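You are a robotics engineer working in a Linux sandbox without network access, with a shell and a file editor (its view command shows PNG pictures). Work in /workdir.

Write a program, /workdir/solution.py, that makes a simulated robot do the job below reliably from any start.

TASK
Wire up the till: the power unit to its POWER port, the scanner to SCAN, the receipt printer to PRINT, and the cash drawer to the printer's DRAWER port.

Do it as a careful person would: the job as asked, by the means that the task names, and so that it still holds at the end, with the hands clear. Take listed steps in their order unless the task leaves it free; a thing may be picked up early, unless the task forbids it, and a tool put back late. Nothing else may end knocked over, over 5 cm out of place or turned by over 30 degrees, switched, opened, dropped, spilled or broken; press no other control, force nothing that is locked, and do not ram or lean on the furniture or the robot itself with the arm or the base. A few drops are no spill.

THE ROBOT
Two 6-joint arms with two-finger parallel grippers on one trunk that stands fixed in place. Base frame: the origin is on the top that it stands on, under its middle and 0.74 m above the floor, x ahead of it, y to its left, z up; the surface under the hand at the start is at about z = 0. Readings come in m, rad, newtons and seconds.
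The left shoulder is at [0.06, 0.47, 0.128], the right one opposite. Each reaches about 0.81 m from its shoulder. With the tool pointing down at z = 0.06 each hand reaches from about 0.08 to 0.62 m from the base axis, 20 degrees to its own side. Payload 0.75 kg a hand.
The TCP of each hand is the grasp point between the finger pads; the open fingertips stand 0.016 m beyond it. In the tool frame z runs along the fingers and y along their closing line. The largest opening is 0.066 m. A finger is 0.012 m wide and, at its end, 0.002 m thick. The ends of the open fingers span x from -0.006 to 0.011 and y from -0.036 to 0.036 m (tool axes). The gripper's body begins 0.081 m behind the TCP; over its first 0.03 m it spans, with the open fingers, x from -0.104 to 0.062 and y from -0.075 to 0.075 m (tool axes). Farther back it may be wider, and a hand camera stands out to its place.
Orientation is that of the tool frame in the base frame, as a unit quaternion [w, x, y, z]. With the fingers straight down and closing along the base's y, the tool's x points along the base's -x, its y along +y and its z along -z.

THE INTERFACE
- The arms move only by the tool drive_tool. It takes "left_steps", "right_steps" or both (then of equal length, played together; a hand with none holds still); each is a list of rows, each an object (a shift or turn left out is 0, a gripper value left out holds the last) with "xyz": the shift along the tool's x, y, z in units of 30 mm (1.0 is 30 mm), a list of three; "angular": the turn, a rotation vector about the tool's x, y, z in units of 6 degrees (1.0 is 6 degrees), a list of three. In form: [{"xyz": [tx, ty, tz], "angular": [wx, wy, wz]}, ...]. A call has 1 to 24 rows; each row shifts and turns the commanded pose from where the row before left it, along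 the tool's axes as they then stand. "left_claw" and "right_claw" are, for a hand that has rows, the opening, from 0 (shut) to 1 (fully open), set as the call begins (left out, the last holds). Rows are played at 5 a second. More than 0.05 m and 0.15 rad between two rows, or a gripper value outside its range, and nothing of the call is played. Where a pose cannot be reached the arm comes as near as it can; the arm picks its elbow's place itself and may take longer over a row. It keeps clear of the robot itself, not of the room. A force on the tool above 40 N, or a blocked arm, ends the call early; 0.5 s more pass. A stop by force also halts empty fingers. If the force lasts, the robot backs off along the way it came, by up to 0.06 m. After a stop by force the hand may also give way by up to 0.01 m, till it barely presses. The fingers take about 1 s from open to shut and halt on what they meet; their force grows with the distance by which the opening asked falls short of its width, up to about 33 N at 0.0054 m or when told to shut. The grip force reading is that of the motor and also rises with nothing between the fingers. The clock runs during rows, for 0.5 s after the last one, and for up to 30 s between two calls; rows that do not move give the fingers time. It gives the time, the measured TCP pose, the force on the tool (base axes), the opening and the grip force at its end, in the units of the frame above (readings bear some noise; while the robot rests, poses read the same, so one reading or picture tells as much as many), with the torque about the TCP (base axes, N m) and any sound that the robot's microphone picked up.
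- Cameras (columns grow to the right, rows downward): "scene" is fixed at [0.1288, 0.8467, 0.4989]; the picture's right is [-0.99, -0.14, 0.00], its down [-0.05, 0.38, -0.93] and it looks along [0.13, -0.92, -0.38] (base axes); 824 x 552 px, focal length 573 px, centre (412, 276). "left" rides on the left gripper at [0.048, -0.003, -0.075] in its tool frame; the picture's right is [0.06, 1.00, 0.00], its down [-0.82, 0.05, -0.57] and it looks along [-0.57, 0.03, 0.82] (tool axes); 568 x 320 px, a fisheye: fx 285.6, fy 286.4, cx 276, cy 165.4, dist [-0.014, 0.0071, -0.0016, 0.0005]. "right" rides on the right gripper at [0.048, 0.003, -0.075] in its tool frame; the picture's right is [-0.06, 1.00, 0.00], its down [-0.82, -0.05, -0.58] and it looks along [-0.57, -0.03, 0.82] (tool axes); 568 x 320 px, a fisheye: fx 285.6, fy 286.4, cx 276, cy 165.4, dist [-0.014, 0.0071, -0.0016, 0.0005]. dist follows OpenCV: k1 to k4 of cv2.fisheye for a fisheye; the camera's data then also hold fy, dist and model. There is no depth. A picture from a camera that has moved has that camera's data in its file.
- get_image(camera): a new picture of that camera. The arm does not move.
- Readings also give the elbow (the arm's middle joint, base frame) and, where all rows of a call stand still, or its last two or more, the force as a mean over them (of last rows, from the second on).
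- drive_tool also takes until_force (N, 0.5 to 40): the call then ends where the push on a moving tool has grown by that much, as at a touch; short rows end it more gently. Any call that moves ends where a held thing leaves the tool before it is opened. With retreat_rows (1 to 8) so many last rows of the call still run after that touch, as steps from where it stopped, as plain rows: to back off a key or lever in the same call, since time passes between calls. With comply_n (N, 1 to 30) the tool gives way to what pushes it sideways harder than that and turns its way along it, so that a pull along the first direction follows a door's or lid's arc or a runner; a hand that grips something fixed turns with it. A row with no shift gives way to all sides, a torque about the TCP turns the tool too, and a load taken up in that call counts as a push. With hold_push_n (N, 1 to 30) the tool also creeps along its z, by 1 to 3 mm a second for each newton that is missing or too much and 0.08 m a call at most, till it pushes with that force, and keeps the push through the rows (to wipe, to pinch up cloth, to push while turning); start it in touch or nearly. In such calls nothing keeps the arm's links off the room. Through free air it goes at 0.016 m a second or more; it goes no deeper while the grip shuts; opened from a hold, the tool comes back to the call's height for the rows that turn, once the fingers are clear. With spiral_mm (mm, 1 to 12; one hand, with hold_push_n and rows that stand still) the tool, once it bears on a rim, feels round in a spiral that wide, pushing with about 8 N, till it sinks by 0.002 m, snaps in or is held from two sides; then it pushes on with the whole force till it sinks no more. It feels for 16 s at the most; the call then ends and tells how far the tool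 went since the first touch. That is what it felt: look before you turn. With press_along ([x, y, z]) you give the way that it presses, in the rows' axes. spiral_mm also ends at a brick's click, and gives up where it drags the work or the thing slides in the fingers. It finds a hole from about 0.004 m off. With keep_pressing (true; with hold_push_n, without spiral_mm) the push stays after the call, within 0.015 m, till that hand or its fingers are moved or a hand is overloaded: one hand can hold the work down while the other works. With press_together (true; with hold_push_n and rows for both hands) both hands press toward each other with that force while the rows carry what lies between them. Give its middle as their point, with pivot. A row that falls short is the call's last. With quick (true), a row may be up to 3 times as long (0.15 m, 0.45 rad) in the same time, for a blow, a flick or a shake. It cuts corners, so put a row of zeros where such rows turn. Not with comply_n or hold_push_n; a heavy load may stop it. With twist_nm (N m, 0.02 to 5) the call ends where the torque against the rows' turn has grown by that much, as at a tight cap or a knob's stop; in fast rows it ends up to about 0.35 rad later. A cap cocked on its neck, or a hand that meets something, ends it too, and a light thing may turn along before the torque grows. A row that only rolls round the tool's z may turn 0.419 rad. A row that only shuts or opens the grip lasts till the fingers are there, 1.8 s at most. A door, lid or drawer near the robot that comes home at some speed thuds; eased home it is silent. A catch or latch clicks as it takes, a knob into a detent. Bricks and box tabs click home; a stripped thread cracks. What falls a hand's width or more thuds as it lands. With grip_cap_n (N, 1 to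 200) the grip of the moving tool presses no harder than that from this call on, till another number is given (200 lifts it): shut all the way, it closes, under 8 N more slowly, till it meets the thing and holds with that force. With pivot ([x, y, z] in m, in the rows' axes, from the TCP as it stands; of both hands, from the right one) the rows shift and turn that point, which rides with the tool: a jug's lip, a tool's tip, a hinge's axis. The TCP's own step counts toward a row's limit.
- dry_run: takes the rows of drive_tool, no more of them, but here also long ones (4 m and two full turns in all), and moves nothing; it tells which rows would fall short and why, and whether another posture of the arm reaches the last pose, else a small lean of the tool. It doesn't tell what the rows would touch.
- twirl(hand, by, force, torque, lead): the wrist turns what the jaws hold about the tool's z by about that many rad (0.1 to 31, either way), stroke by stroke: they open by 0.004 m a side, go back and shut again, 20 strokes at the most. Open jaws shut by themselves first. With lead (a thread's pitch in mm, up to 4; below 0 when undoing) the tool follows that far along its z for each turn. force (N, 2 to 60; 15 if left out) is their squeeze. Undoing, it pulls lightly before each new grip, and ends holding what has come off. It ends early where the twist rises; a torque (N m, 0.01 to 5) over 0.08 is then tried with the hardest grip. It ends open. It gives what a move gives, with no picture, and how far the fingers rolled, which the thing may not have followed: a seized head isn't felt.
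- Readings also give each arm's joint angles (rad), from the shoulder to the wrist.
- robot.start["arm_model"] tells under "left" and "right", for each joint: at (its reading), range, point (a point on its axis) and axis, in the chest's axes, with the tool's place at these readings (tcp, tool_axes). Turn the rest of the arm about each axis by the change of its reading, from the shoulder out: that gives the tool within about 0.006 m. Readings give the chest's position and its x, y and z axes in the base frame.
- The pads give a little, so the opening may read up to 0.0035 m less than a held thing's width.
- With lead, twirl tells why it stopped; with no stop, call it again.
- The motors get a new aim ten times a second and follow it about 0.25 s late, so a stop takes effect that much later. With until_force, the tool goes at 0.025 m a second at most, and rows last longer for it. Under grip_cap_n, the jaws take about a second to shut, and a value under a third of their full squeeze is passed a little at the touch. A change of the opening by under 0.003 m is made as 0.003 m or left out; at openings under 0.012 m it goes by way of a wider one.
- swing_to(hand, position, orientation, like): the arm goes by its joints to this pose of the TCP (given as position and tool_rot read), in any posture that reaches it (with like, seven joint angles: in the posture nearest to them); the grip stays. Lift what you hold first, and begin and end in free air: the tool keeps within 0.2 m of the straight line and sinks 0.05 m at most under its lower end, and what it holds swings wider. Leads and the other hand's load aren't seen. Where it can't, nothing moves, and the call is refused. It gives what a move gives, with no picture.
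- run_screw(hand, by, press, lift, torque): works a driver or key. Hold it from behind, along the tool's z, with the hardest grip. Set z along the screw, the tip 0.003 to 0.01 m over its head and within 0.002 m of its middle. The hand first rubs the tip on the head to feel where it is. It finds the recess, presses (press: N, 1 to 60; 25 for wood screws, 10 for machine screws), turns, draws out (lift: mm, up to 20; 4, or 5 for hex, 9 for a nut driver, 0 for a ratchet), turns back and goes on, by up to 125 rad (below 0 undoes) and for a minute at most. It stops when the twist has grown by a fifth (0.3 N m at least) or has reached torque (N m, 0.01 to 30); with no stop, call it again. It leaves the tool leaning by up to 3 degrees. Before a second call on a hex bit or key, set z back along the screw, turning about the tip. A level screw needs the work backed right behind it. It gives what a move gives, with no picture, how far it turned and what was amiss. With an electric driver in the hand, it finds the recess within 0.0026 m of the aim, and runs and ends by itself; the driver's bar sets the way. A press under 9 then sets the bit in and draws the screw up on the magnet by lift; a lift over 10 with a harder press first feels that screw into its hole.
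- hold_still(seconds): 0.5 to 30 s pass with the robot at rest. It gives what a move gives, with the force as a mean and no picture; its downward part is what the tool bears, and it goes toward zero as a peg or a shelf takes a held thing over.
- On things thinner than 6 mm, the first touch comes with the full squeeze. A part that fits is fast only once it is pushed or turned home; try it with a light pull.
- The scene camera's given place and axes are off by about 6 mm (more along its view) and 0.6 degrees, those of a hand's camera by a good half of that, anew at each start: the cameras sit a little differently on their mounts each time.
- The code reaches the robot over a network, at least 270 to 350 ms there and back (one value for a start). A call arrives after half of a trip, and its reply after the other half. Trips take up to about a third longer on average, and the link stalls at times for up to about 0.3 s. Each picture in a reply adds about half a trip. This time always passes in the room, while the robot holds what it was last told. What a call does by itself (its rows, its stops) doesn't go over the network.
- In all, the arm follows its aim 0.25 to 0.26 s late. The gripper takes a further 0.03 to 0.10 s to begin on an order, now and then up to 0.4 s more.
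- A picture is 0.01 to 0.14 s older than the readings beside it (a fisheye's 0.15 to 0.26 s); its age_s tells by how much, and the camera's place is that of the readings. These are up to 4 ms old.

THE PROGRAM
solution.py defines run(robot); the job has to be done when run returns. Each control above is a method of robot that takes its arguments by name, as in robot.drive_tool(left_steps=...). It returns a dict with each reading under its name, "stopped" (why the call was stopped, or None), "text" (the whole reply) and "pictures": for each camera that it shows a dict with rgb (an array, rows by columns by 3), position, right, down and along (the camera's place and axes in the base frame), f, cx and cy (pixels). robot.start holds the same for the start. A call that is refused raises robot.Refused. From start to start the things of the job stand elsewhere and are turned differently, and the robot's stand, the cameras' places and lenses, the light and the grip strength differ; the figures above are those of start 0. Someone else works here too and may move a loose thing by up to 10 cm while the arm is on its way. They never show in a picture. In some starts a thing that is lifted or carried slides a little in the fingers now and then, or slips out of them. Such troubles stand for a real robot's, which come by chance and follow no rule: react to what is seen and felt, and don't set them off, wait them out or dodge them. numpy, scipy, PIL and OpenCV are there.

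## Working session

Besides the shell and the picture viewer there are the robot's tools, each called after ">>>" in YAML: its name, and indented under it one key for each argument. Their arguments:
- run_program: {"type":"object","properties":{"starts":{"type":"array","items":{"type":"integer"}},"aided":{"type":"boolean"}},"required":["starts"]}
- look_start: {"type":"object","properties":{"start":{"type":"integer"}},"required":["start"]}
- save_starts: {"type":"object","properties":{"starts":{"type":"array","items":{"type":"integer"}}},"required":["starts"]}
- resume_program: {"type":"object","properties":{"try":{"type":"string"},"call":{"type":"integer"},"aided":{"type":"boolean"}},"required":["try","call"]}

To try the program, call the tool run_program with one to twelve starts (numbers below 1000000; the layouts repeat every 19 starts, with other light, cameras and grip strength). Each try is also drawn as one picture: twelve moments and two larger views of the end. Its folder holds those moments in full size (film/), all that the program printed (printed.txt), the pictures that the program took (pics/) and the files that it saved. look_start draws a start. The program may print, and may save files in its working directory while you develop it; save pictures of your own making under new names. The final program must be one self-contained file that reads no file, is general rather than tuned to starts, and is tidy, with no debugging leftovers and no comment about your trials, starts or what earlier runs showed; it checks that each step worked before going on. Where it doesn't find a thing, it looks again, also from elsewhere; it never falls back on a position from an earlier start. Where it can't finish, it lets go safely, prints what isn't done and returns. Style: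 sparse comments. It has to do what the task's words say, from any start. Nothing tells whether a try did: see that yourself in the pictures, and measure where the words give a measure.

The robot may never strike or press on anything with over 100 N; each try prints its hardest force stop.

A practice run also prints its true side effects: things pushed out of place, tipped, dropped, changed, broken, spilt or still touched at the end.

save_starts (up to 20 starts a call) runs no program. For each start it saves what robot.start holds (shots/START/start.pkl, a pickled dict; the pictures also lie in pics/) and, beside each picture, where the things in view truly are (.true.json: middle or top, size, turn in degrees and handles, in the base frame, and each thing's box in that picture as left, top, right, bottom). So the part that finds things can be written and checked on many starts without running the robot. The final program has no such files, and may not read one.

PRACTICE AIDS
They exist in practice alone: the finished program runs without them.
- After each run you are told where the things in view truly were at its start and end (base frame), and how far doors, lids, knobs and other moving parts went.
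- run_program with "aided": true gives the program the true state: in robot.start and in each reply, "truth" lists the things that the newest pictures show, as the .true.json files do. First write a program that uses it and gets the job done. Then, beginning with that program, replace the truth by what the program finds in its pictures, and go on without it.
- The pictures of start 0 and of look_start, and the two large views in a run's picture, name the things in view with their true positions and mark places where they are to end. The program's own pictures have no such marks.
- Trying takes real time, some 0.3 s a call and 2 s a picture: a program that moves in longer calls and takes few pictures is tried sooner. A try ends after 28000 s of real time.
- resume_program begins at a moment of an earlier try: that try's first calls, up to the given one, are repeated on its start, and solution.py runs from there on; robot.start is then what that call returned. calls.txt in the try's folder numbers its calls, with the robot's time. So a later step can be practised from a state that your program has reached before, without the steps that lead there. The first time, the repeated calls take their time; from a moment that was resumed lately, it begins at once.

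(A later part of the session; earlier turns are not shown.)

>>> resume_program:
  try: "047_start208"
  call: 146

```text
start 208: the program ran to its end; ended at 1652 s after 751 calls; force stops 2, the hardest at 59 N; side effects: none; picture: runs/056_start208/film.png
truly, at the start (base frame, m): red lead middle [0.306, 0.09, 0.004]; red plug middle [0.287, 0.311, 0.008], turned -6.0 degrees; red plug middle [0.354, -0.129, 0.008], turned -176.0 degrees; yellow lead middle [0.361, -0.259, 0.003]; yellow plug middle [0.358, -0.033, 0.008], turned 1.0 degrees; yellow plug middle [0.364, -0.485, 0.008], turned -179.0 degrees; blue lead middle [0.324, 0.097, 0.003]; blue plug middle [0.347, 0.317, 0.008], turned 0.0 degrees; blue plug middle [0.31, -0.124, 0.008], turned -171.0 degrees; black lead middle [0.321, -0.13, 0.004]; black plug middle [0.346, 0.093, 0.008], turned -6.0 degrees; black plug middle [0.295, -0.353, 0.008], turned 172.0 degrees
truly, at the end (base frame, m): red lead middle [0.291, 0.224, 0.014]; red plug middle [0.367, 0.385, 0.032], turned -89.0 degrees; red plug middle [0.367, 0.145, 0.031], turned -89.0 degrees; yellow lead middle [0.251, -0.245, 0.016]; yellow plug middle [0.369, -0.168, 0.032], turned -90.0 degrees; yellow plug middle [0.369, -0.3, 0.032], turned -90.0 degrees; blue lead middle [0.24, 0.094, 0.025]; blue plug middle [0.367, 0.075, 0.032], turned -89.0 degrees; black lead middle [0.249, -0.045, 0.025]; black plug middle [0.367, 0.005, 0.032], turned 90.0 degrees; black plug middle [0.367, -0.102, 0.033], turned 91.0 degrees; front fence middle [0.338, 0.594, 0.029], turned 0.0 degrees; price ticket middle [0.213, 0.66, 0.03], turned -90.0 degrees; price ticket middle [0.263, 0.66, 0.03], turned -90.0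 degrees; lane divider middle [0.368, 0.642, 0.038], turned -90.0 degrees; fittings block middle [0.338, 0.642, 0.01], turned -90.0 degrees
[91] TROUBLE stopped in row 6 (left hand): the force on the tool passed its limit at 59 N 
[114] TROUBLE stopped in row 7 (left hand): the arm was blocked; the commanded pose is now
[123] TROUBLE the plug has moved
[232] TROUBLE the fingers do not hold the plug alone and squarely
[250] TROUBLE the fingers do not hold the plug alone and squarely
[288] TROUBLE the fingers do not hold the plug alone and squarely
[308] TROUBLE the fingers do not hold the plug alone and squarely
[353] TROUBLE the fingers do not hold the plug alone and squarely
[376] TROUBLE the fingers do not hold the plug alone and squarely
[399] TROUBLE the fingers do not hold the plug alone and squarely
[451] TROUBLE the fingers do not hold the plug alone and squarely
{'OUT': 'red', 'POWER': 'red', 'SCAN': 'blue', 'PRINT': 'black', 'PRINTER': 'black', 'DRAWER': 'yellow', 'LOCK': 'yellow'}
```

```bash
cd /workdir/dev; grep -E "SIDE|roll|TROUBLE|grasp|hold |pull |aside" ../runs/056_start208/notes.txt | cut -c1-110
```

```text
[6] grasp blue SCANNER left [280.7 303.3   6.8] 65.93 0 [65.9 32.   0. ]
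[14] SIDE
[23] grasp blue SCAN left [313.6 -97.1   7.1] -107.7 5.469 [-107.7   40.     8. ]
[33] hold 30 0 0.0158 0.0007975
[61] grasp blue SCANNER left [285.5 361.8   7.6] 40.51 4.795 [28.5 32.   0. ]
[70] SIDE
[73] roll left 0.5844 1 [300.  330.    7.5] -4.489 [372.3  76.1  31.8]
[79] roll left 0.5653 1 [275.  360.    7.5] 0.9354 [372.3  76.1  31.8]
[91] TROUBLE stopped in row 6 (left hand): the force on the tool passed its limit at 59 N (the readings are fr
[104] grasp blue SCANNER left [324.  382.8  10.2] 8.337 9.86 [20.3 32.   0. ]
[106] pull [285.4 324.4   7.5] 56.48
[114] TROUBLE stopped in row 7 (left hand): the arm was blocked; the commanded pose is now the measured one
[120] grasp blue SCANNER left [319.8 350.   12.2] 7.428 0.8622 [ 7.4 32.   0. ]
[123] TROUBLE the plug has moved
[129] grasp blue SCANNER left [319.3 350.1  12.4] 7.932 5.338 [ 7.9 32.   0. ]
[137] SIDE
[140] roll left 0.5965 -1 [ 150.  -210.     7.5] -82.07 [372.3  76.1  31.8]
[144] roll left 0.6702 -1 [250.  180.    7.5] -14.6 [372.3  76.1  31.8]
[183] grasp blue SCANNER left [216.8 168.2  10. ] -75.1 5.693 [-75.1  32.    0. ]
[191] SIDE
[195] roll left 0.8504 1 [ 200.  -120.     7.5] -120.1 [372.3  76.1  31.8]
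[200] roll left 0.8563 1 [ 225.  -120.     7.5] -110.8 [372.3  76.1  31.8]
[223] grasp blue SCANNER left [243.9 -27.2   9.5] -3.976 0.06403 [-4. 32.  0.]
[232] hold 7 0 0.021 0
[232] TROUBLE the fingers do not hold the plug alone and squarely
[241] grasp blue SCANNER left [245.1 -25.4   9.6] -3.981 4.929 [-4. 32.  0.]
[250] hold 5 0 0.0212 0
[250] TROUBLE the fingers do not hold the plug alone and squarely
[259] grasp blue SCANNER left [246.4 -22.5   9.5] -2.685 8.556 [ 9.3 32.   0. ]
[261] pull [197.  -14.8   7.5] -8.86
[279] grasp blue SCANNER left [194.  -19.5   9.7] -21.08 0.09179 [-21.1  32.    0. ]
[288] hold 5 0 0.0206 0
[288] TROUBLE the fingers do not hold the plug alone and squarely
[299] grasp blue SCANNER left [196.5 -17.5   9.3] -19.56 4.82 [-19.6  32.    0. ]
[308] hold 4 0 0.021 0
[308] TROUBLE the fingers do not hold the plug alone and squarely
[319] grasp blue SCANNER left [198.5 -18.1   9.4] -21.11 8.704 [-33.1  32.    0. ]
[322] pull [153.5   3.9   7.5] -26.07
[342] grasp blue SCANNER left [148.2  -1.7   9.6] -38.11 0.1195 [-38.1  32.    0. ]
[353] hold -1 0 0.021 0
[353] TROUBLE the fingers do not hold the plug alone and squarely
[366] grasp blue SCANNER left [148.7  -1.3   9.8] -38.88 4.993 [-50.9  32.    0. ]
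[376] hold 4 0 0.0204 0
[376] TROUBLE the fingers do not hold the plug alone and squarely
[389] grasp blue SCANNER left [151.3  -4.    9.6] -44.32 8.724 [-44.3  32.    0. ]
[399] hold 4 0 0.021 0
[399] TROUBLE the fingers do not hold the plug alone and squarely
[412] grasp blue SCANNER left [151.3  -5.8   9.6] -42.76 12.48 [-30.8  32.    0. ]
[415] pull [129.3  39.2   7.5] -63.93
[441] grasp blue SCANNER left [135.1  42.2   9.7] -44.84 0.2166 [-44.8  32.    0. ]
[451] hold 3 0 0.021 0
[451] TROUBLE the fingers do not hold the plug alone and squarely
[462] grasp black PRINT left [244.2 204.9   6.1] 95.4 2.628 [95.4 32.   0. ]
[465] pull [162.6  55.8   7.5] 61.31
[486] grasp black PRINTER right [ 296.8 -244.2    6.8] -16.15 0.04942 [-16.2  32.    0. ]
[494] SIDE
[506] grasp black PRINT left [181.   14.5   6.4] 27.06 0.001617 [27.1 32.   0. ]
[514] SIDE
[517] roll left 0.6946 -1 [ 200.  -150.     7.5] -32.94 [ 297.3 -248.1    6.3]
[525] roll right 0.2071 -1 [275.  120.    7.5] 102.1 [ 297.3 -248.1    6.3]
[525] roll right 0.4596 -1 [ 325.  -300.     7.5] 15.97 [181.   14.5   6.4]
[531] roll right 0.1695 -1 [275.  150.    7.5] 88.25 [ 297.3 -248.1    6.3]
[555] grasp black PRINT left [294.  143.1   6.7] 62.19 3.105 [62.2 32.   0. ]
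[564] hold 15 0.04546 0.016 0.002107
[590] grasp black PRINTER right [ 293.2 -295.4    6.4] -51.8 0 [-51.8  32.    0. ]
[599] hold 33 0 0.0158 0.0006957
[626] grasp yellow LOCK right [ 372.8 -484.4    4.8] -89.25 4.275 [-89.3  16.    8. ]
[635] hold 33 0 0.0162 0.0008615
[666] grasp yellow DRAWER right [368.2  -0.9   7.2] 44.72 inf None
[668] pull [ 291.5 -152.6    7.5] 63.16
[685] grasp yellow DRAWER right [ 278.  -148.4    5.8] 23.24 0.2705 [23.2 32.   0. ]
[694] hold 33 0 0.0158 0.0008048
```

```bash
cd /workdir; wc -l src/*.py; cat src/f_job.py
```

```text
   82 src/a_geom.py
  198 src/b_face.py
  279 src/c_plug.py
  131 src/d_arm.py
  246 src/e_rig.py
  735 src/f_job.py
 1671 total
# ---------------------------------------------------------------- the job
LEADS = (('red', 'OUT', 'POWER'), ('blue', 'SCANNER', 'SCAN'),
         ('black', 'PRINTER', 'PRINT'), ('yellow', 'LOCK', 'DRAWER'))
PINCH = np.array([0.004, 0, 0.011])
TETHER, STRETCH = 0.38, 0.41
# A plug whose best grasp costs more than this is first pulled free by its cable.
AWKWARD = 5.5
# The heights and angles through which a plug on its side is rolled.
ROLL = np.vstack([np.linspace(a, b, 8) for a, b in (((0.02, 0), (0.13, 0.5)), ((0.13, 0.5), (0.13, 1.85)),
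                                                    ((0.13, 1.85), (0.025, 0.95)))])
PATCH = [v.ravel() for v in np.meshgrid(*[np.linspace(-1, 1, 11)] * 2)]
PIECE = np.outer(np.linspace(-0.007, 0.007, 8), [1, 0, 0])
HOME = {colour: length + 0.001 for colour, length in TIP.items()}


def grasp_pose(plug, along, skew, tilt, lean, gap, height):
    """The tool pinching a lying plug `along` from its middle, with the fingertips `height` over its underside."""
    M = tool_pose(0, 0, 0, heading(plug) + skew, tilt, lean)
    corners = [(x, side * (gap / 2 + 0.001), 0.016) for x in (-0.005, 0.0105) for side in (1, -1)]
    lowest = apply(M, corners)[:, 2].min()
    place = apply(plug, (along, 0, 0))
    z = max(place[2] - LYING, 0) + height - lowest
    M[:3, 3] = *(place - apply(M, PINCH))[:2], z
    return M


def laid_flat(plug, yaw):
    return frame(rot(2, np.radians(yaw)), (*plug[:2, 3], LYING))


def wariness(grasp, tried):
    """The cost of a grasp for being like ones that were tried before."""
    return sum(2 / (1 + norm(to_vector(inv(F) @ grasp) / np.repeat((0.008, 0.2), 3)) ** 2) for F in tried)


def squared(held):
    """A plug's pose in the tool once the pads have lined it up."""
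    x = held[:3, 0] * [1, 0, 1]
    x /= norm(x)
    return frame(np.c_[x, (0, 1, 0), np.cross(x, (0, 1, 0))], held[:3, 3] * [1, 0, 1])


def is_sideways(arm):
    """Whether the fingers hold a plug by its top and underside."""
    return 0.013 < arm.gap < 0.0145


class Job(Rig):

    def __init__(self, robot):
        super().__init__(robot)
        self.pictures = []
        self.home = set()
        self.random = np.random.default_rng(0)
        self.forget()

    def forget(self):
        """Clears the record of grasps, cable pinches, rolls and toppled plugs that is kept for the lead at hand."""
        self.tried, self.pinched, self.rolled, self.toppled = [], [], [], []

    def seat(self, port, colour, depth=None):
        """The pose of a plug whose tip is `depth` inside a port, or fully home."""
        return self.port(port) @ shift((HOME[colour] if depth is None else depth) - TIP[colour] - BODY[0] / 2)

    # ---- finding

    def scan(self, arm, colour, expected=None):
        """Takes a picture and returns the loose plugs of a colour in it."""
        pic = self.look(arm)
        for port, each in self.seated.items():
            pic['free'] &= 1 - silhouette(pic, self.seat(port, each), 1.25 * BOX)
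        plugs = {c: find_plugs(pic, c, self.row[0, 3] - 0.003, expected if c == colour else None) for c in TIP}
        # A black plug in the place of a coloured one is its shadow.
        coloured = plugs['red'] + plugs['blue'] + plugs['yellow']
        plugs['black'] = [M for M in plugs['black'] if all(norm((M - P)[:3, 3]) > 0.014 for P in coloured)]
        self.pictures.append(dict(pic, plugs=plugs))
        return plugs[colour]

    def search(self, colour, y, wanted):
        """Looks over the counter, beginning round y, until so many loose plugs of a colour are seen."""
        front, plugs = self.row[0, 3], []
        views = [(front - 0.10, y, 0.22, 0), (front - 0.2, y, 0.22, 0), (front - 0.10, y - 0.15, 0.2, 0),
                 (front - 0.10, y + 0.15, 0.2, 0), (0.1, y, 0.22, 0)]
        views += [(x, 0.2 * side, 0.2, yaw * side) for side in (np.sign(y), -np.sign(y))
                  for x, yaw in ((0.14, 120), (0.2, 90))]
        views += [(x, across, 0.17, yaw) for across in sorted(np.arange(-0.4, 0.45, 0.16), key=lambda v: abs(v - y))
                  for x, yaw in ((front - 0.08, 90 * np.sign(-across)), (0.16, 0), (front - 0.06, 0))]
        for x, across, z, yaw in views:
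            across = np.clip(across, -0.36, 0.36) + self.random.uniform(-0.01, 0.01)
            arms = self.arms if across > 0 else self.arms[::-1]
            arm = next((a for a in arms for tilt, drop in ((0, 0), (0, 0.06), (15, 0.08))
                        if self.travel(a, tool_pose(x, across, z - drop, yaw, tilt))), None)
            if arm:
                for M in self.scan(arm, colour):
                    plugs = [P for P in plugs if norm(P[:3, 3] - M[:3, 3]) > 0.016] + [M]
            if len(plugs) >= wanted:
                break
        return plugs

    def hover(self, arm, place, distances):
        """Brings the camera over a place, facing along it if it can."""
        views = sorted(itertools.product((0, 15, 30, 45), (0, 20, -20, 45, -45, 90, -90), distances),
                       key=lambda view: view[0] / 15 + abs(view[1]) / 25 + abs(view[2] - distances[0]) * 20)
        return any(self.travel(arm, tool_pose(*place[:3, 3], heading(place) + turn, tilt) @ shift(z=-distance))
                   for tilt, turn, distance in views)

    def inspect(self, arm, colour, plug):
        """Looks at a plug and the cable behind it from close above, and returns the plug's pose."""
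        if self.hover(arm, plug @ shift(-0.08), (0.12, 0.15, 0.09)):
            self.scan(arm, colour)
        for turn in (0, 0.7, -0.7):
            if self.hover(arm, plug @ frame(rot(2, turn)), (0.09, 0.12)):
                found = [M for M in self.scan(arm, colour, plug) if norm((M - plug)[:3, 3]) < 0.13]
                if found:
                    return min(found, key=lambda M: norm((M - plug)[:3, 3]))
        self.tried.append(plug)
        raise Trouble('the plug is not where it was seen')

    def sampler(self, measure):
        """A function that reads a measure of the latest pictures at points in the room."""
        layers = [(pic, inv(pic['camera']), measure(pic)) for pic in self.pictures[-4:]]

        def read(points):
            values = np.full(len(points), 0.1)
            for pic, to_camera, layer in layers:
                uv = project(pic, apply(to_camera, points))[None]
                seen = sample(pic['free'], uv, cv2.INTER_NEAREST)[0] > 0
                values[seen] = sample(layer, uv)[0, seen]
            return values

        return read

    def crowding(self, plug, colour, whole_lead=False):
        """A function that tells how much of some points is covered by anything but this plug (or its lead)."""
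        def others(pic):
            own = silhouette(pic, plug, 1.15 * BOX, BOX * (1, 0.5, 0.6) - (0.028, 0, 0.001)) | whole_lead
            nose = silhouette(pic, plug, BOX * (0.6, 1, 0.9) + (0.023, 0, 0))
            ignored = {'black': nose, colour: own | nose}
            return np.max([lead_cover(pic, c) * (1 - ignored.get(c, 0)) for c in TIP], 0)

        read, neighbours = self.sampler(others), []
        for c, M in [(c, M) for pic in self.pictures[-4:] for c in TIP for M in pic['plugs'][c]]:
            if c != colour or norm(M[:3, 3] - plug[:3, 3]) > 0.016:
                neighbours = [P for P in neighbours if norm(P[:3, 3] - M[:3, 3]) > 0.014] + [M]

        def covered(points):
            values = read(points)
            for M in neighbours:
                x, y, _ = apply(inv(M), points).T
                values[(abs(x - 0.004) < 0.026) & (abs(y) < 0.009)] = 3
            return values.mean()

        return covered

    def trace(self, colour, plug):
        """Follows the cable behind a plug: the length up to, and a level frame at, each centimetre of it."""
        read = self.sampler(lambda pic: lead_cover(pic, colour))
        site = frame(rot(2, np.radians(heading(plug))), (*plug[:2, 3], CABLE)) @ shift(-0.03)
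        for length in np.arange(0.04, 0.165, 0.01):
            bends = [(site @ frame(rot(2, a)) @ shift(-0.01), a) for a in np.radians(np.arange(-30, 31, 5))]
            site = max(bends, key=lambda bend: read(apply(bend[0], PIECE)).mean() - 0.2 * abs(bend[1]))[0]
            yield length, site

    def loops_round(self, colour, plug):
        """The plugged leads between whose ports a plug lies, except those that its own lead has to cross."""
        spans = {c: sorted(self.port(p)[1, 3] for p in ports) for c, *ports in LEADS}
        return {c for c, (low, high) in spans.items() if c != colour and c in self.seated.values()
                and low - 0.04 < plug[1, 3] < high and not any(low < y < high for y in spans[colour])}

    def snag(self, colour, plug):
        """How far behind a plug a lead lies across it, or a plugged one that it would hook; 0 if none does."""
        spine = apply(plug, np.linspace((-0.026, 0, 0.005), (0.012, 0, 0.005), 39))
        crossed = self.sampler(lambda pic: other_leads(pic, colour))(spine).max() > 0.8
        readers = [self.sampler(lambda pic: lead_cover(pic, c)) for c in self.loops_round(colour, plug)]
        return max((length for length, site in self.trace(colour, plug) for read in readers
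                    if read(apply(site, 1.5 * PIECE + (0.012, 0, 0))).max() > 0.8), default=0.03 * crossed)

    # ---- planning

    def port_path(self, arm, colour, port, held, room=0.004):
        """The arm's joints in front of a port and at it, if it can put a plug in that it holds so."""
        path = [arm.joints_for(self.seat(port, colour, depth) @ inv(held)) for depth in (-0.022, HOME[colour])]
        if all(q is not None for q in path) and self.is_clear(arm, path, 0.028, room, 0.005):
            return path
        return None

    def carry_legs(self, arm, start, end):
        """The legs of a low move between two tool poses that keeps off the devices, or None."""
        a, b = arm.numbers(start), arm.numbers(end)
        ways = sorted(itertools.product((0.06, 0.09, 0.04, 0.12, 0.02), (0.02, 0.045, 0.07, 0), (0.5, 0, 1)),
                      key=lambda way: abs(way[0] - 0.07) + 2 * (way[1] or 0.1) + 0.05 * abs(way[2] - 0.5))
        asked = 0
        for back, rise, late in ways:
            x, z = self.row[0, 3] - back, max(a[2], b[2]) + rise
            over_a, over_b = np.r_[min(a[0], x), a[1], z, a[3:]], np.r_[min(b[0], x), b[1], z, b[3:]]
            turn = [] if late == 0.5 else [np.r_[over_b[:3], a[3:]] if late else np.r_[over_a[:3], b[3:]]]
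            stops, legs = [a, over_a, *turn, over_b, b], []
            for A, B in zip(stops, stops[1:]):
                legs.append(arm.line(tool_pose(*A), tool_pose(*B), 0.014))
                room = 0 if A is a else 0.004 if B is b or not rise else 0.01
                if not self.is_clear(arm, legs[-1], 0.018, room, -0.002):
                    break
            else:
                if self.accepts(arm, sum(legs, [])):
                    return legs
                asked += 1
                if asked == 4:
                    break
        return None

    def approach(self, arm, grasp, width):
        """The arm's joints on the way down to a grasp and up again, if it keeps clear."""
        poses = grasp @ shift(z=-0.045), grasp @ shift(z=-0.02), grasp, shift(z=0.03) @ grasp
        path = [arm.joints_for(M) for M in poses]
        return path if all(q is not None for q in path) and self.is_clear(arm, path, width, 0.006, -1) else None

    def grasps(self, arm, colour, plug, port, covered):
        """Ways to take a plug, best first: (cost, tool pose, opening, joints). With no port, just to move it."""
        alongs = (-0.003, 0.001, -0.008) if port else (-0.003, 0.007, -0.009)
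        tilts = (32, 28, 24, 40, 16) if port else (20, 35, 5, -15)
        skews = (0, 12, -12, 24, -24) + (() if port else (38, -38))
        failed = sum(norm(F[:2, 3] - plug[:2, 3]) < 0.025 for F in self.tried)
        choices = []
        for along, skew in itertools.product(alongs, skews):
            width = 0.027 + 0.0003 * abs(skew)
            M, (x, y) = plug @ frame(rot(2, np.radians(skew)), (along, 0, 0)), PATCH
            between = covered(apply(M, np.c_[0.012 * x + 0.003, 0.007 * y, 0 * x + 0.008]))
            beside = max(covered(apply(M, np.c_[0.008 * x - 0.001, side * width / 2 + 0.005 * y, 0 * x - 0.003]))
                         for side in (1, -1))
            for tilt, lean in itertools.product(tilts, (0, 8, -8, 16, -16)):
                M = grasp_pose(plug, along, skew, tilt, lean, width, 0.0042 if beside > 0.1 else 0.002)
                cost = abs(along - alongs[0]) * 120 + abs(tilt - tilts[0]) / 12 + 7 * beside + 40 * between
                cost += abs(skew / 12) ** 1.6 + abs(lean / 8) ** 1.6 + 3 * failed + wariness(M, self.tried)
                choices.append((cost, M, width))
        for cost, M, width in sorted(choices, key=lambda choice: choice[0]):
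            path = self.approach(arm, M, width)
            if path and port:
                held = squared(inv(M) @ plug)
                goal = self.port_path(arm, colour, port, held)
                # The plug may tip a little in the fingers.
                tipped = (self.port_path(arm, colour, port, held @ frame(rot(1, a)), 0.002) for a in (0.06, -0.06))
                path = goal and all(tipped) and abs(goal[0][5] - path[2][5]) < 3.6 and path + goal
            if path:
                yield cost, M, width, path

    def pinches(self, arm, colour, plug, covered, beyond):
        """Ways to take a plug's cable beyond some length, best first: (length, cable frame, tool pose, opening)."""
        read, choices = self.sampler(lambda pic: lead_cover(pic, colour)), []
        sites = [(length, site) for length, site in self.trace(colour, plug)
                 if length > beyond and read(apply(site, PIECE)).mean() > 0.6]
        for (length, site), skew in itertools.product(sites, (0, 20, -20, 40, -40, 55, -55)):
            width, (x, y) = 0.018 + 0.0002 * abs(skew), PATCH
            jaws = np.c_[0.01 * x, (width / 2 + 0.004) * y, 0 * x]
            crowd = covered(apply(site @ frame(rot(2, np.radians(skew))), jaws))
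            for tilt, lean in itertools.product((10, 25, -10, 35), (0, 8, -8, 16, -16)):
                M = grasp_pose(site, 0, skew, tilt, lean, width, -0.0005)
                cost = 20 * length + abs(skew) / 25 + abs(lean) / 6 + abs(tilt - 10) / 20
                choices.append((cost + 25 * crowd + 2 * wariness(M, self.pinched), length, site, M, width))
        for _, length, site, M, width in sorted(choices, key=lambda choice: choice[0]):
            if self.approach(arm, M, width):
                note('pinch', _, length, site[:3, 3] * 1000, heading(site), arm.numbers(M)[3:])
                yield length, site, M, width

    def best_grasp(self, arm, colour, plug, port, covered):
        """The best grasp that the arm can get to and go on from: (cost, tool pose, opening)."""
< truncated lines 274-470 >
..."""
        arms = sorted(self.arms, key=lambda arm: abs(arm.shoulder[1] - plug[1, 3]))
        for distance, arm, tilt in itertools.product((0.045, 0.028), arms, (32, 24, 40)):
            grasp = grasp_pose(plug, -0.003, 0, tilt, 0, 0.027, 0.002)
            if (self.port_path(arm, colour, port, squared(inv(grasp) @ plug))
                    and self.travel(arm, grasp @ shift(z=-distance), 0.027)):
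                self.take(arm, plug, grasp)
                return arm
        return None

    def confirm(self, arm, colour, port):
        """Makes sure that the plug in a port is home; if it is not, takes it afresh and pushes again."""
        self.home.discard(port)
        self.seated.pop(port, None)
        for attempt in range(5):
            plug = self.look_at_port(arm, colour, port)
            if plug is None:
                break
            off = to_vector(inv(self.seat(port, colour)) @ plug)
            short, askew = -off[0], norm(off[4:]) > 0.1
            if short < 0.0022 and not askew:
                self.home.add(port)
            else:
                arm = self.regrip(colour, port, plug)
            if port in self.home or arm is None:
                self.seated[port] = colour
                return
            if attempt == 4:
                break
            tip = self.tracker(arm, colour, port)
            if short > 0.003 and (askew or attempt % 2):
                self.withdraw(arm, tip)
                self.insert(arm, colour, port)
            else:
                self.press(arm, colour, port, tip)
                self.release(arm)
        raise Trouble(f'no plug is home in {port}')

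    def is_toppled(self, plug):
        """Whether a plug was found to lie on its side."""
        return any(norm((M - plug)[:3, 3]) < 0.03 for M in self.toppled)

    def anchors(self, colour):
        return [self.seat(port, colour) for port, each in self.seated.items() if each == colour]

    def is_slack(self, colour, place, length=0):
        """Whether the part of a lead that is `length` behind its loose plug can be brought to a place."""
        return all(norm((place - anchor)[:3, 3]) < TETHER - length for anchor in self.anchors(colour))

    def good_spots(self, colour, port, spots, covered):
        """Of some (cost, pose) for a plug, those from which it can be taken to its port, best first."""
        patch = np.c_[0.028 * PATCH[0] + 0.003, 0.024 * PATCH[1], 0 * PATCH[0] - 0.004]
        spots = [(cost + 25 * covered(apply(M, patch)), M) for cost, M in spots
                 if M[0, 3] < self.row[0, 3] - 0.07 and self.is_slack(colour, M)]
        return (M for _, M in sorted(spots, key=lambda spot: spot[0]) if self.is_handy(colour, M, port))

    def move_aside(self, arm, colour, plug, port):
        """Lays a plug down where it can be taken for its port. Returns whether it could."""
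        covered = self.crowding(plug, colour)
        _, grasp, width = self.best_grasp(arm, colour, plug, None, covered)
        if grasp is None:
            return False
        held = squared(inv(grasp) @ plug)
        turns = np.array((0, 25, -25, -50, -90)) * np.sign(heading(plug))
        steps = itertools.product(np.arange(-0.09, 0.16, 0.03), np.arange(-0.18, 0.19, 0.03), turns)
        spots = [(10 * np.hypot(x, y) + abs(turn) / 40, shift(x, y) @ laid_flat(plug, heading(plug) + turn))
                 for x, y, turn in steps if np.hypot(x, y) > 0.04]
        for spot in self.good_spots(colour, port, spots, covered):
            q = arm.joints_for(spot @ inv(held))
            if (q is not None and self.is_clear(arm, [q], width, 0.008, -1)
                    and self.carry_legs(arm, shift(z=0.02) @ grasp, shift(z=0.012) @ spot @ inv(held))):
                note('aside', spot[:3, 3] * 1000, heading(spot))
                self.pick(arm, colour, plug, grasp, width)
                self.carry(arm, shift(z=0.012) @ spot)
                self.let_go(arm)
                return True
        return False

    def pull_free(self, arm, colour, plug, port, snag):
        """Draws a plug into the open by its raised cable, so that other leads slide off. Returns whether it could."""
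        covered = self.crowding(plug, colour, whole_lead=True)
        for length, site, grasp, width in itertools.islice(self.pinches(arm, colour, plug, covered, snag), 25):
            x, y, _ = plug[:3, 3] - site[:3, 3]
            bearing = np.degrees(np.arctan2(y, x))
            spots = [(12 * distance + abs(turn) / 57, laid_flat(plug, bearing + turn) @ shift(-distance))
                     for turn in range(-60, 61, 15) for distance in max(0.05, snag + 0.02) + 0.02 * np.arange(6)]
            spots = [(cost, M) for cost, M in spots
                     if apply(M, (-length, 0, 0))[0] > 0.03 and self.is_slack(colour, M @ shift(-length), length)]
            for spot in itertools.islice(self.good_spots(colour, port, spots, covered), 12):
                step = apply(spot, (-length, 0, 0))[:2] - site[:2, 3]
                rise = min(0.8 * length, 0.08)
                stops = [shift(*part * step, z) @ grasp
                         for part, z in ((0, 0.008), (0.1, rise), (0.7, rise), (1, 0.008))]
                legs = [arm.line(A, B, 0.01) for A, B in zip(stops, stops[1:])]
                if (all(self.is_clear(arm, leg, width, 0.005, 0) for leg in legs) and self.accepts(arm, sum(legs, []))
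                        and self.travel(arm, grasp @ shift(z=-0.045), width)):
                    note('pull', spot[:3, 3] * 1000, heading(spot))
                    self.pinched.append(grasp)
                    self.grip(arm, grasp)
                    for stop in stops:
                        self.glide(arm, stop)
                        note('pulling', arm.gap, arm.force)
                    self.release(arm)
                    return True
        return False

    def best_roll(self, arm, colour, plug, grasp, far):
        """The best way to roll a plug with its lead drawn out from the other end `far`: (cost, sense, joints)."""
        held, choices = squared(inv(grasp) @ plug), []
        for x, y, turn in itertools.product(np.arange(0.15, self.row[0, 3] - 0.06, 0.025),
                                            np.arange(-0.36, 0.37, 0.03), range(-105, 106, 15)):
            spot = laid_flat(shift(x, y), heading(plug) + turn)
            slack = (apply(inv(spot), far[:3, 3]) + (STRETCH, 0, 0)) * (1, 0.5, 0)
            cost = norm(slack) + 0.5 * norm((spot - plug)[:2, 3]) + abs(turn) / 900
            if self.is_slack(colour, spot):
                choices += [(cost + 0.5 * self.rolled.count(sense), sense, spot) for sense in (1, -1)]
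        for cost, sense, spot in sorted(choices, key=lambda choice: choice[0]):
            poses = (shift(z=z) @ spot @ frame(rot(0, sense * angle)) @ inv(held) for z, angle in ROLL)
            path = list(itertools.takewhile(lambda q: q is not None, map(arm.joints_for, poses)))
            if (len(path) == len(ROLL) and abs(np.diff(path, axis=0)).max() < 0.6
                    and all(np.all(self.clearance(arm, q, 0.027) > (0.035, 0.004, 0.03)) for q in path)
                    and self.carry_legs(arm, shift(z=0.02) @ grasp, arm.tool(path[0])) and self.accepts(arm, path)):
                note('roll', arm.name, cost, sense, spot[:3, 3] * 1000, heading(spot), far[:3, 3] * 1000)
                return cost, sense, path
        return np.inf, None, None

    def roll_over(self, arm, colour, plug, far):
        """Rolls a plug that lies on its side well beyond flat, since less springs back, and lays it down."""
        def effort(arm, plug, far):
            plain = grasp_pose(plug, -0.003, 0, 20, 0, 0.027, 0.002)
            return np.inf if arm.joints_for(plain) is None else self.best_roll(arm, colour, plug, plain, far)[0]

        ends = [(plug, far)] if self.anchors(colour) else [(plug, far), (far, plug)]
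        arm, plug, far = min([(a, *end) for end in ends for a in (arm, self.other(arm))], key=lambda way: effort(*way))
        plug = self.inspect(arm, colour, plug)
        _, grasp, width = self.best_grasp(arm, colour, plug, None, self.crowding(plug, colour))
        _, sense, path = (None,) * 3 if grasp is None else self.best_roll(arm, colour, plug, grasp, far)
        if path is None:
            raise Trouble('the plug lies on its side and cannot be rolled')
        self.pick(arm, colour, plug, grasp, width)
        if is_sideways(arm):
            self.rolled.append(sense)
            self.carry(arm, arm.tool(path[0]) @ arm.held)
            self.play(arm, path[:16], rest=3)
            self.play(arm, path[16:])
            self.tried, self.toppled = [], []
        self.let_go(arm)

    def is_handy(self, colour, plug, port):
        """Whether an arm could take a plug lying so with a plain grasp and put it into the port."""
        for arm, tilt in itertools.product(self.arms, (32, 24)):
            grasp = grasp_pose(plug, -0.003, 0, tilt, 0, 0.027, 0.002)
            q = arm.joints_for(grasp)
            if q is not None and np.all(self.clearance(arm, q, 0.027) > (0.008, -1, 0.045)):
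                if self.port_path(arm, colour, port, squared(inv(grasp) @ plug)):
                    return True
        return False

    def choose_end(self, colour, ports):
        """Finds the loose ends of a lead and picks the easiest: (arm, plug, port, the other end)."""
        ports = sorted(ports, key=lambda p: -PORTS[p][0])
        middle = np.mean([self.port(p)[1, 3] for p in ports])
        plugs = sorted(self.search(colour, middle, len(ports)), key=lambda M: -M[1, 3])
        if not plugs:
            raise Trouble(f'no loose {colour} plug was found')
        if len(plugs) >= len(ports) == 2:
            pairs = [(plugs[0], ports[0]), (plugs[-1], ports[1])]
        else:
            pairs = [(M, ports[0 if heading(M) > 0 else -1]) for M in plugs]
        options = []
        for (plug, port), arm in itertools.product(pairs, self.arms):
            grasps = self.grasps(arm, colour, plug, port, self.crowding(plug, colour))
            cost = min(next(grasps, (np.inf,))[0], AWKWARD + 3)
            reach = norm(plug[:3, 3] - arm.shoulder) + 4 * abs(self.port(port)[1, 3] - arm.shoulder[1])
            # A lead that is pushed rather than pulled can roll its other plug over, or shove it deeper into a loop.
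            other = max(self.anchors(colour) or plugs, key=lambda M: norm((M - plug)[:2, 3]))
            pushed = max(norm((other - plug)[:2, 3]) - norm((other - self.port(port))[:2, 3]), 0)
            deeper = self.loops_round(colour, other) & self.loops_round(colour, other @ shift(pushed / 2))
            variety = self.random.uniform(0, 1.5 * max(len(self.tried) - 1, 0))
            cost += 2 * reach + (75 if deeper else 25) * pushed + 20 * self.is_toppled(plug)
            options.append((cost + variety, arm, plug, port, other))
        note('options', [(round(c, 1), a.name[0], M[:2, 3].round(3).tolist(), round(heading(M)), p) for c, a, M, p, _ in options])
        return min(options, key=lambda option: option[0])[1:]

    def connect_end(self, colour, ports):
        """One attempt at one loose end of a lead; a plug that lies awkwardly is only moved into the open."""
        arm, plug, port, far = self.choose_end(colour, ports)
        plug = self.inspect(arm, colour, plug)
        cost, grasp, width = self.best_grasp(arm, colour, plug, port, self.crowding(plug, colour))
        note('grasp', colour, port, arm.name, plug[:3, 3] * 1000, heading(plug), cost, None if grasp is None else arm.numbers(grasp)[3:])
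        snag = self.snag(colour, plug) if len(self.pinched) < 3 else 0
        for beyond in [snag] * bool(snag) + [0] * bool(cost > AWKWARD + 1.5 * len(self.pinched)):
            note('snag', beyond)
            if any(self.pull_free(a, colour, plug, port, beyond) for a in (arm, self.other(arm))):
                return
        if grasp is None:
            if self.move_aside(arm, colour, plug, port):
                return
            self.tried.append(plug)
            raise Trouble('the plug cannot be taken')
        self.pick(arm, colour, plug, grasp, width)
        if is_sideways(arm):
            note('SIDE')
            self.toppled.append(plug)
            self.let_go(arm)
            # If the lead's other end lies flat, that one goes in first.
            if (self.anchors(colour) or self.is_toppled(far)) and len(self.rolled) < 2 + len(self.pinched):
                self.roll_over(arm, colour, plug, far)
            return
        self.check_hold(arm, colour)
        if self.port_path(arm, colour, port, arm.held, 0.002) is None:
            raise Trouble('the plug cannot be put in the way it is held')
        self.carry(arm, self.seat(port, colour, -0.022))
        try:
            self.insert(arm, colour, port)
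        except Trouble as trouble:
            note('TROUBLE', trouble)
            self.recover()
        self.confirm(arm, colour, port)
        self.forget()

    def connect(self, colour, *ports):
        self.forget()
        for _ in range(18):
            missing = [p for p in ports if p not in self.seated]
            if not missing:
                return
            try:
                self.connect_end(colour, missing)
            except Trouble as trouble:
                note('TROUBLE', trouble)
                self.recover()

    def recover(self):
        for arm in self.arms:
            if arm.held is not None or arm.tool()[2, 3] < 0.045:
                for step in (self.let_go, self.release):
                    try:
                        step(arm)
                        break
                    except Trouble:
                        continue

    def check_all(self):
        """Looks at every plug once more; those that have come out count as loose again."""
        for port in [port for port in PORTS if port in self.seated]:
            try:
                self.confirm(self.left if self.port(port)[1, 3] > 0.04 else self.right, self.seated[port], port)
            except Trouble as trouble:
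                note('TROUBLE', trouble)
                self.recover()


def run(robot):
    job = Job(robot)
    try:
        for arm in (job.right, job.left):
            job.calibrate(arm)
        note('calib', job.row[:3, 3] * 1000, [(a.errors * 1000).round() for a in job.arms], [a.eye for a in job.arms])
        for _ in range(3):
            for lead in LEADS:
                job.connect(*lead)
            job.check_all()
            if len(job.home) == len(PORTS):
                break
    except Trouble as trouble:
        print('Stopped:', trouble)
    for arm in job.arms:
        try:
            job.park(arm)
        except Trouble as trouble:
            print(f'The {arm.name} arm is not parked: {trouble}')
    missing = [port for _, *ports in LEADS for port in ports if port not in job.home]
    print('Not plugged in: ' + ', '.join(missing) if missing else 'All four leads are plugged in.')
```

```bash
cd /workdir; sed -n 272,472p src/f_job.py
```

```text
        return np.inf, None, None

    # ---- handling

    def grip(self, arm, grasp):
        """Goes down from above a grasp and closes the fingers. Returns where the tool then was."""
        self.pictures = []
        self.glide(arm, grasp @ shift(z=-0.024))
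        self.glide(arm, grasp @ shift(z=-0.009))
        for _ in range(2):
            self.creep(arm, (grasp - arm.tool())[:3, 3])
            note('descent', (arm.tool() - grasp)[:3, 3] * 1000, arm.force)
            if not 0.001 < arm.tool()[2, 3] - grasp[2, 3] < 0.0045:
                break
        reached = arm.tool()
        if norm((reached - grasp)[:3, 3]) > 0.0055 or reached[2, 3] - grasp[2, 3] > 0.0045:
            raise Trouble('the fingers did not get down')
        self.play(arm, [], 0, rest=5)
        note('gap', arm.gap)
        return reached

    def take(self, arm, plug, grasp):
        arm.held = squared(inv(self.grip(arm, grasp)) @ plug)
        if arm.gap < 0.003:
            raise Trouble('the fingers missed the plug')

    def pick(self, arm, colour, plug, grasp, width):
        """Takes a lying plug and lifts it a little."""
        self.tried.append(grasp)
        if not self.travel(arm, grasp @ shift(z=-0.045), width):
            raise Trouble('no way to the plug')
        seen, share = fit_lying(unhidden(self.look(arm), colour), colour, plug)
        moved = to_vector(inv(plug) @ seen)
        note('hover', moved * 1000, share)
        if share < 0.3 or norm(moved[:2]) > 0.007 or abs(moved[5]) > 0.2:
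            raise Trouble('the plug has moved')
        self.take(arm, seen, shift(*(seen - plug)[:2, 3]) @ grasp)
        self.glide(arm, shift(z=0.02) @ arm.tool())

    def refit_held(self, arm, colour, pic):
        """Measures how the plug sits in the fingers, where it may have slid. Returns how well its outline fits."""
        if arm.gap < 0.012:
            raise Trouble('the plug has slipped')
        eye = arm.camera_in_tool()
        M, support = fit_held(pic, colour, inv(eye) @ arm.held)
        note('held', arm.gap, to_vector(inv(arm.held) @ eye @ M) * 1000, support)
        if support >= 10:
            arm.held = eye @ M
        return support

    def check_hold(self, arm, colour):
        """Makes sure that the fingers hold the plug as planned, and no other lead with it."""
        pic, planned, tries = self.look(arm), arm.held, len(self.tried)
        support = self.refit_held(arm, colour, pic)
        between = silhouette(pic, pic['camera'] @ inv(arm.camera_in_tool()) @ arm.held, 0.8 * BOX) & pic['free']
        foreign = other_leads(pic, colour)[between > 0].sum() / (between.sum() + 1)
        slid = norm((arm.held - planned)[:3, 3])
        note('hold', support, foreign, arm.gap, slid)
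        square = 0.015 < arm.gap < 0.01605 + 0.0002 * tries and slid < 0.0045 + 0.0005 * tries
        if support < 12 or foreign > 0.06 or not square:
            raise Trouble('the fingers do not hold the plug alone and squarely')

    def carry(self, arm, goal):
        """Brings the held plug to the pose `goal`."""
        legs = self.carry_legs(arm, arm.tool(arm.aim), goal @ inv(arm.held))
        if legs is None:
            raise Trouble('no way to carry the plug')
        for leg in legs:
            self.play(arm, leg, rest=0)
            if arm.gap < 0.003:
                raise Trouble('the plug has slipped out')

    def let_go(self, arm):
        """Sets down what the hand holds, opens it and draws it back."""
        if arm.held is not None and arm.gap > 0.003:
            tip = apply(arm.tool() @ arm.held, (0.03, 0, 0))
            if tip[0] > self.row[0, 3] - 0.015:
                self.glide(arm, shift(self.row[0, 3] - 0.02 - tip[0]) @ arm.tool())
            lowest = min(apply(arm.tool() @ arm.held, HULL)[:, 2].min(), self.clearance(arm, arm.q, 0.027)[1])
            self.glide(arm, shift(z=0.002 - lowest) @ arm.tool())
        self.release(arm)

    def release(self, arm):
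        arm.held = None
        self.pictures = []
        self.play(arm, [], 0.027, rest=3)
        for away in (arm.tool() @ shift(z=-0.045), shift(z=0.04) @ arm.tool(), shift(-0.02, 0, 0.02) @ arm.tool()):
            path = arm.line(arm.tool(), away, 0.012)
            if self.is_clear(arm, path, 0.027, min(0.003, self.clearance(arm, arm.q, 0.027)[0] - 0.001), -1):
                return self.play(arm, path)

    def tip_pose(self, arm, colour, port):
        """Sees where the held plug's tip is, in the port's frame."""
        pic = self.look(arm)
        if colour == 'black':
            pic['free'] &= 1 - silhouette(pic, self.port(port), *dark_edges(port))
        self.refit_held(arm, colour, pic)
        camera = inv(self.row) @ pic['camera']
        fit = locate_camera(pic, camera, 6, (0.002, 0.005))
        if fit:
            note('face', to_vector(inv(camera) @ fit[0]) * 1000, fit[2])
            camera = fit[0]
        plug = self.row @ camera @ inv(arm.camera_in_tool()) @ arm.held
        return inv(self.port(port)) @ plug @ shift(BODY[0] / 2 + TIP[colour])

    def tracker(self, arm, colour, port):
        """Looks at the held plug and returns a function that gives its tip's pose from the joint readings."""
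        in_tool = inv(arm.tool()) @ self.port(port) @ self.tip_pose(arm, colour, port)
        return lambda: inv(self.port(port)) @ arm.tool() @ in_tool

    def align(self, arm, colour, port, offset):
        """Brings the tip just before the hole and returns its tracker."""
        tip = self.tracker(arm, colour, port)
        for depth in (-0.012, -0.005) * 3:
            note('tip', to_vector(tip()) * 1000)
            move = self.port(port) @ shift(depth, *offset) @ inv(self.port(port) @ tip())
            self.glide(arm, move @ arm.tool(), step=0.003)
            tip = self.tracker(arm, colour, port)
            if depth > -0.01 and norm(to_vector(tip())[3:]) < 0.05:
                break
        for attempt in range(6):
            note('tip', to_vector(tip()) * 1000)
            miss = np.r_[-0.001, offset] - tip()[:3, 3]
            if miss[0] < 0.002 and norm(miss[1:]) < 0.0007 + 0.0001 * attempt:
                break
            self.creep(arm, miss * (1, 0.7, 0.7), 0.02 * (miss[0] < 1.5 * norm(miss[1:])))
        return tip

    def press(self, arm, colour, port, tip):
        """Pushes the plug along the port's axis, harder step by step, till it snaps in. Returns whether it is in."""
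        aim, q, first = arm.aim, arm.q, tip()
        axes, rates = self.port(port)[:3, :3], arm.rates(arm.q)
        lever = (self.port(port) @ first - arm.tool())[:3, 3]
        load = rates.T @ np.r_[axes[:, 0], np.cross(lever, axes[:, 0])] / STIFFNESS
        roll, yaw = (np.linalg.solve(rates, np.r_[np.cross(lever, w), w]) for w in np.radians(axes.T[::2]))
        rocking = np.repeat([roll + yaw, -roll - yaw, yaw - roll, roll - yaw], 2, 0)
        # The shoulder gives way, and the arm counts as blocked if it lags by more.
        most = min(28, 0.118 / abs(load).max())
        depths, side, self.snapped = [first[0, 3]], np.zeros(3), False
        for force, rock in ((0, 0), (6, 0), (11, 0), (16, 0), (20, 0.7), (24, 1), (28, 1.5), (28, 2), (28, 2), (36, 2)):
            reach = max(depths[-1], 0.004) - depths[0]
            push = min(force, most * max(1, force / 28)) * load
            goal = aim + push + np.linalg.solve(rates, np.r_[axes @ (side + (reach, 0, 0)), 0, 0, 0])
            aims = [(arm.aim + goal) / 2] + (list(goal + rock * rocking) if rock else []) + [goal]
            try:
                self.play(arm, aims)
            except Trouble:
                note('stop', force, tip()[:3, 3] * 1000, self.snapped)
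                return self.snapped or tip()[0, 3] > 0.006
            now = tip()[:3, 3]
            note('press', force, now * 1000, arm.force, self.snapped)
            depths.append(now[0])
            if force < 1:
                first[1:3, 3] = now[1:]
            else:
                side[1:] -= 0.7 * (now - first[:3, 3])[1:]
            stalled = force > 15 and now[0] < max(min(0.0055, depths[1] + 0.001), min(0.0075, depths[1] + 0.0005))
            missed = (stalled and depths[0] < 0.003) or (force > 10 and now[0] < 0.0033)
            if self.snapped or missed or -arm.force @ axes[:, 0] > 32 or now[0] > HOME[colour] + 0.004:
                break
        self.play(arm, list(np.linspace(arm.aim, arm.q + aim - q, 3)[1:]))
        return self.snapped or (depths[-1] > 0.006 and not missed)

    def withdraw(self, arm, tip):
        self.glide(arm, shift(-0.022 - tip()[0, 3]) @ arm.tool())

    def insert(self, arm, colour, port):
        """Puts the plug that is held in front of a port into it, and lets go."""
        for offset in np.array([(0, 0), (0, -0.7), (0, -1.8), (0, 1.5)]) / 1000:
            tip = self.align(arm, colour, port, offset)
            if self.press(arm, colour, port, tip):
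                return self.release(arm)
            self.withdraw(arm, tip)
        raise Trouble('the plug did not find the hole')

    def look_at_port(self, arm, colour, port):
        """The pose of the plug in a port, seen from above; None if there is no plug."""
        seat = self.seat(port, colour)
        for back, tilt in ((0.012, 12), (0.03, 25), (0.04, 35)):
            if self.travel(arm, shift(-back) @ tool_pose(*seat[:3, 3], 0, tilt) @ shift(z=-0.055), 0.04):
                pic = self.look(arm)
                fit = locate_camera(pic, inv(self.row) @ pic['camera'], 6, (0.002, 0.005))
                camera = self.row @ fit[0] if fit else pic['camera']
                note('port', port)
                M = fit_plugged(pic, colour, inv(camera) @ seat)
                if M is not None:
                    return camera @ M
        return None

    def regrip(self, colour, port, plug):
        """Takes a plug that sticks in a port. Returns the arm that holds it, or None."""
        arms = sorted(self.arms, key=lambda arm: abs(arm.shoulder[1] - plug[1, 3]))
        for distance, arm, tilt in itertools.product((0.045, 0.028), arms, (32, 24, 40)):
            grasp = grasp_pose(plug, -0.003, 0, tilt, 0, 0.027, 0.002)
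            if (self.port_path(arm, colour, port, squared(inv(grasp) @ plug))
                    and self.travel(arm, grasp @ shift(z=-distance), 0.027)):
                self.take(arm, plug, grasp)
                return arm
        return None

    def confirm(self, arm, colour, port):
```

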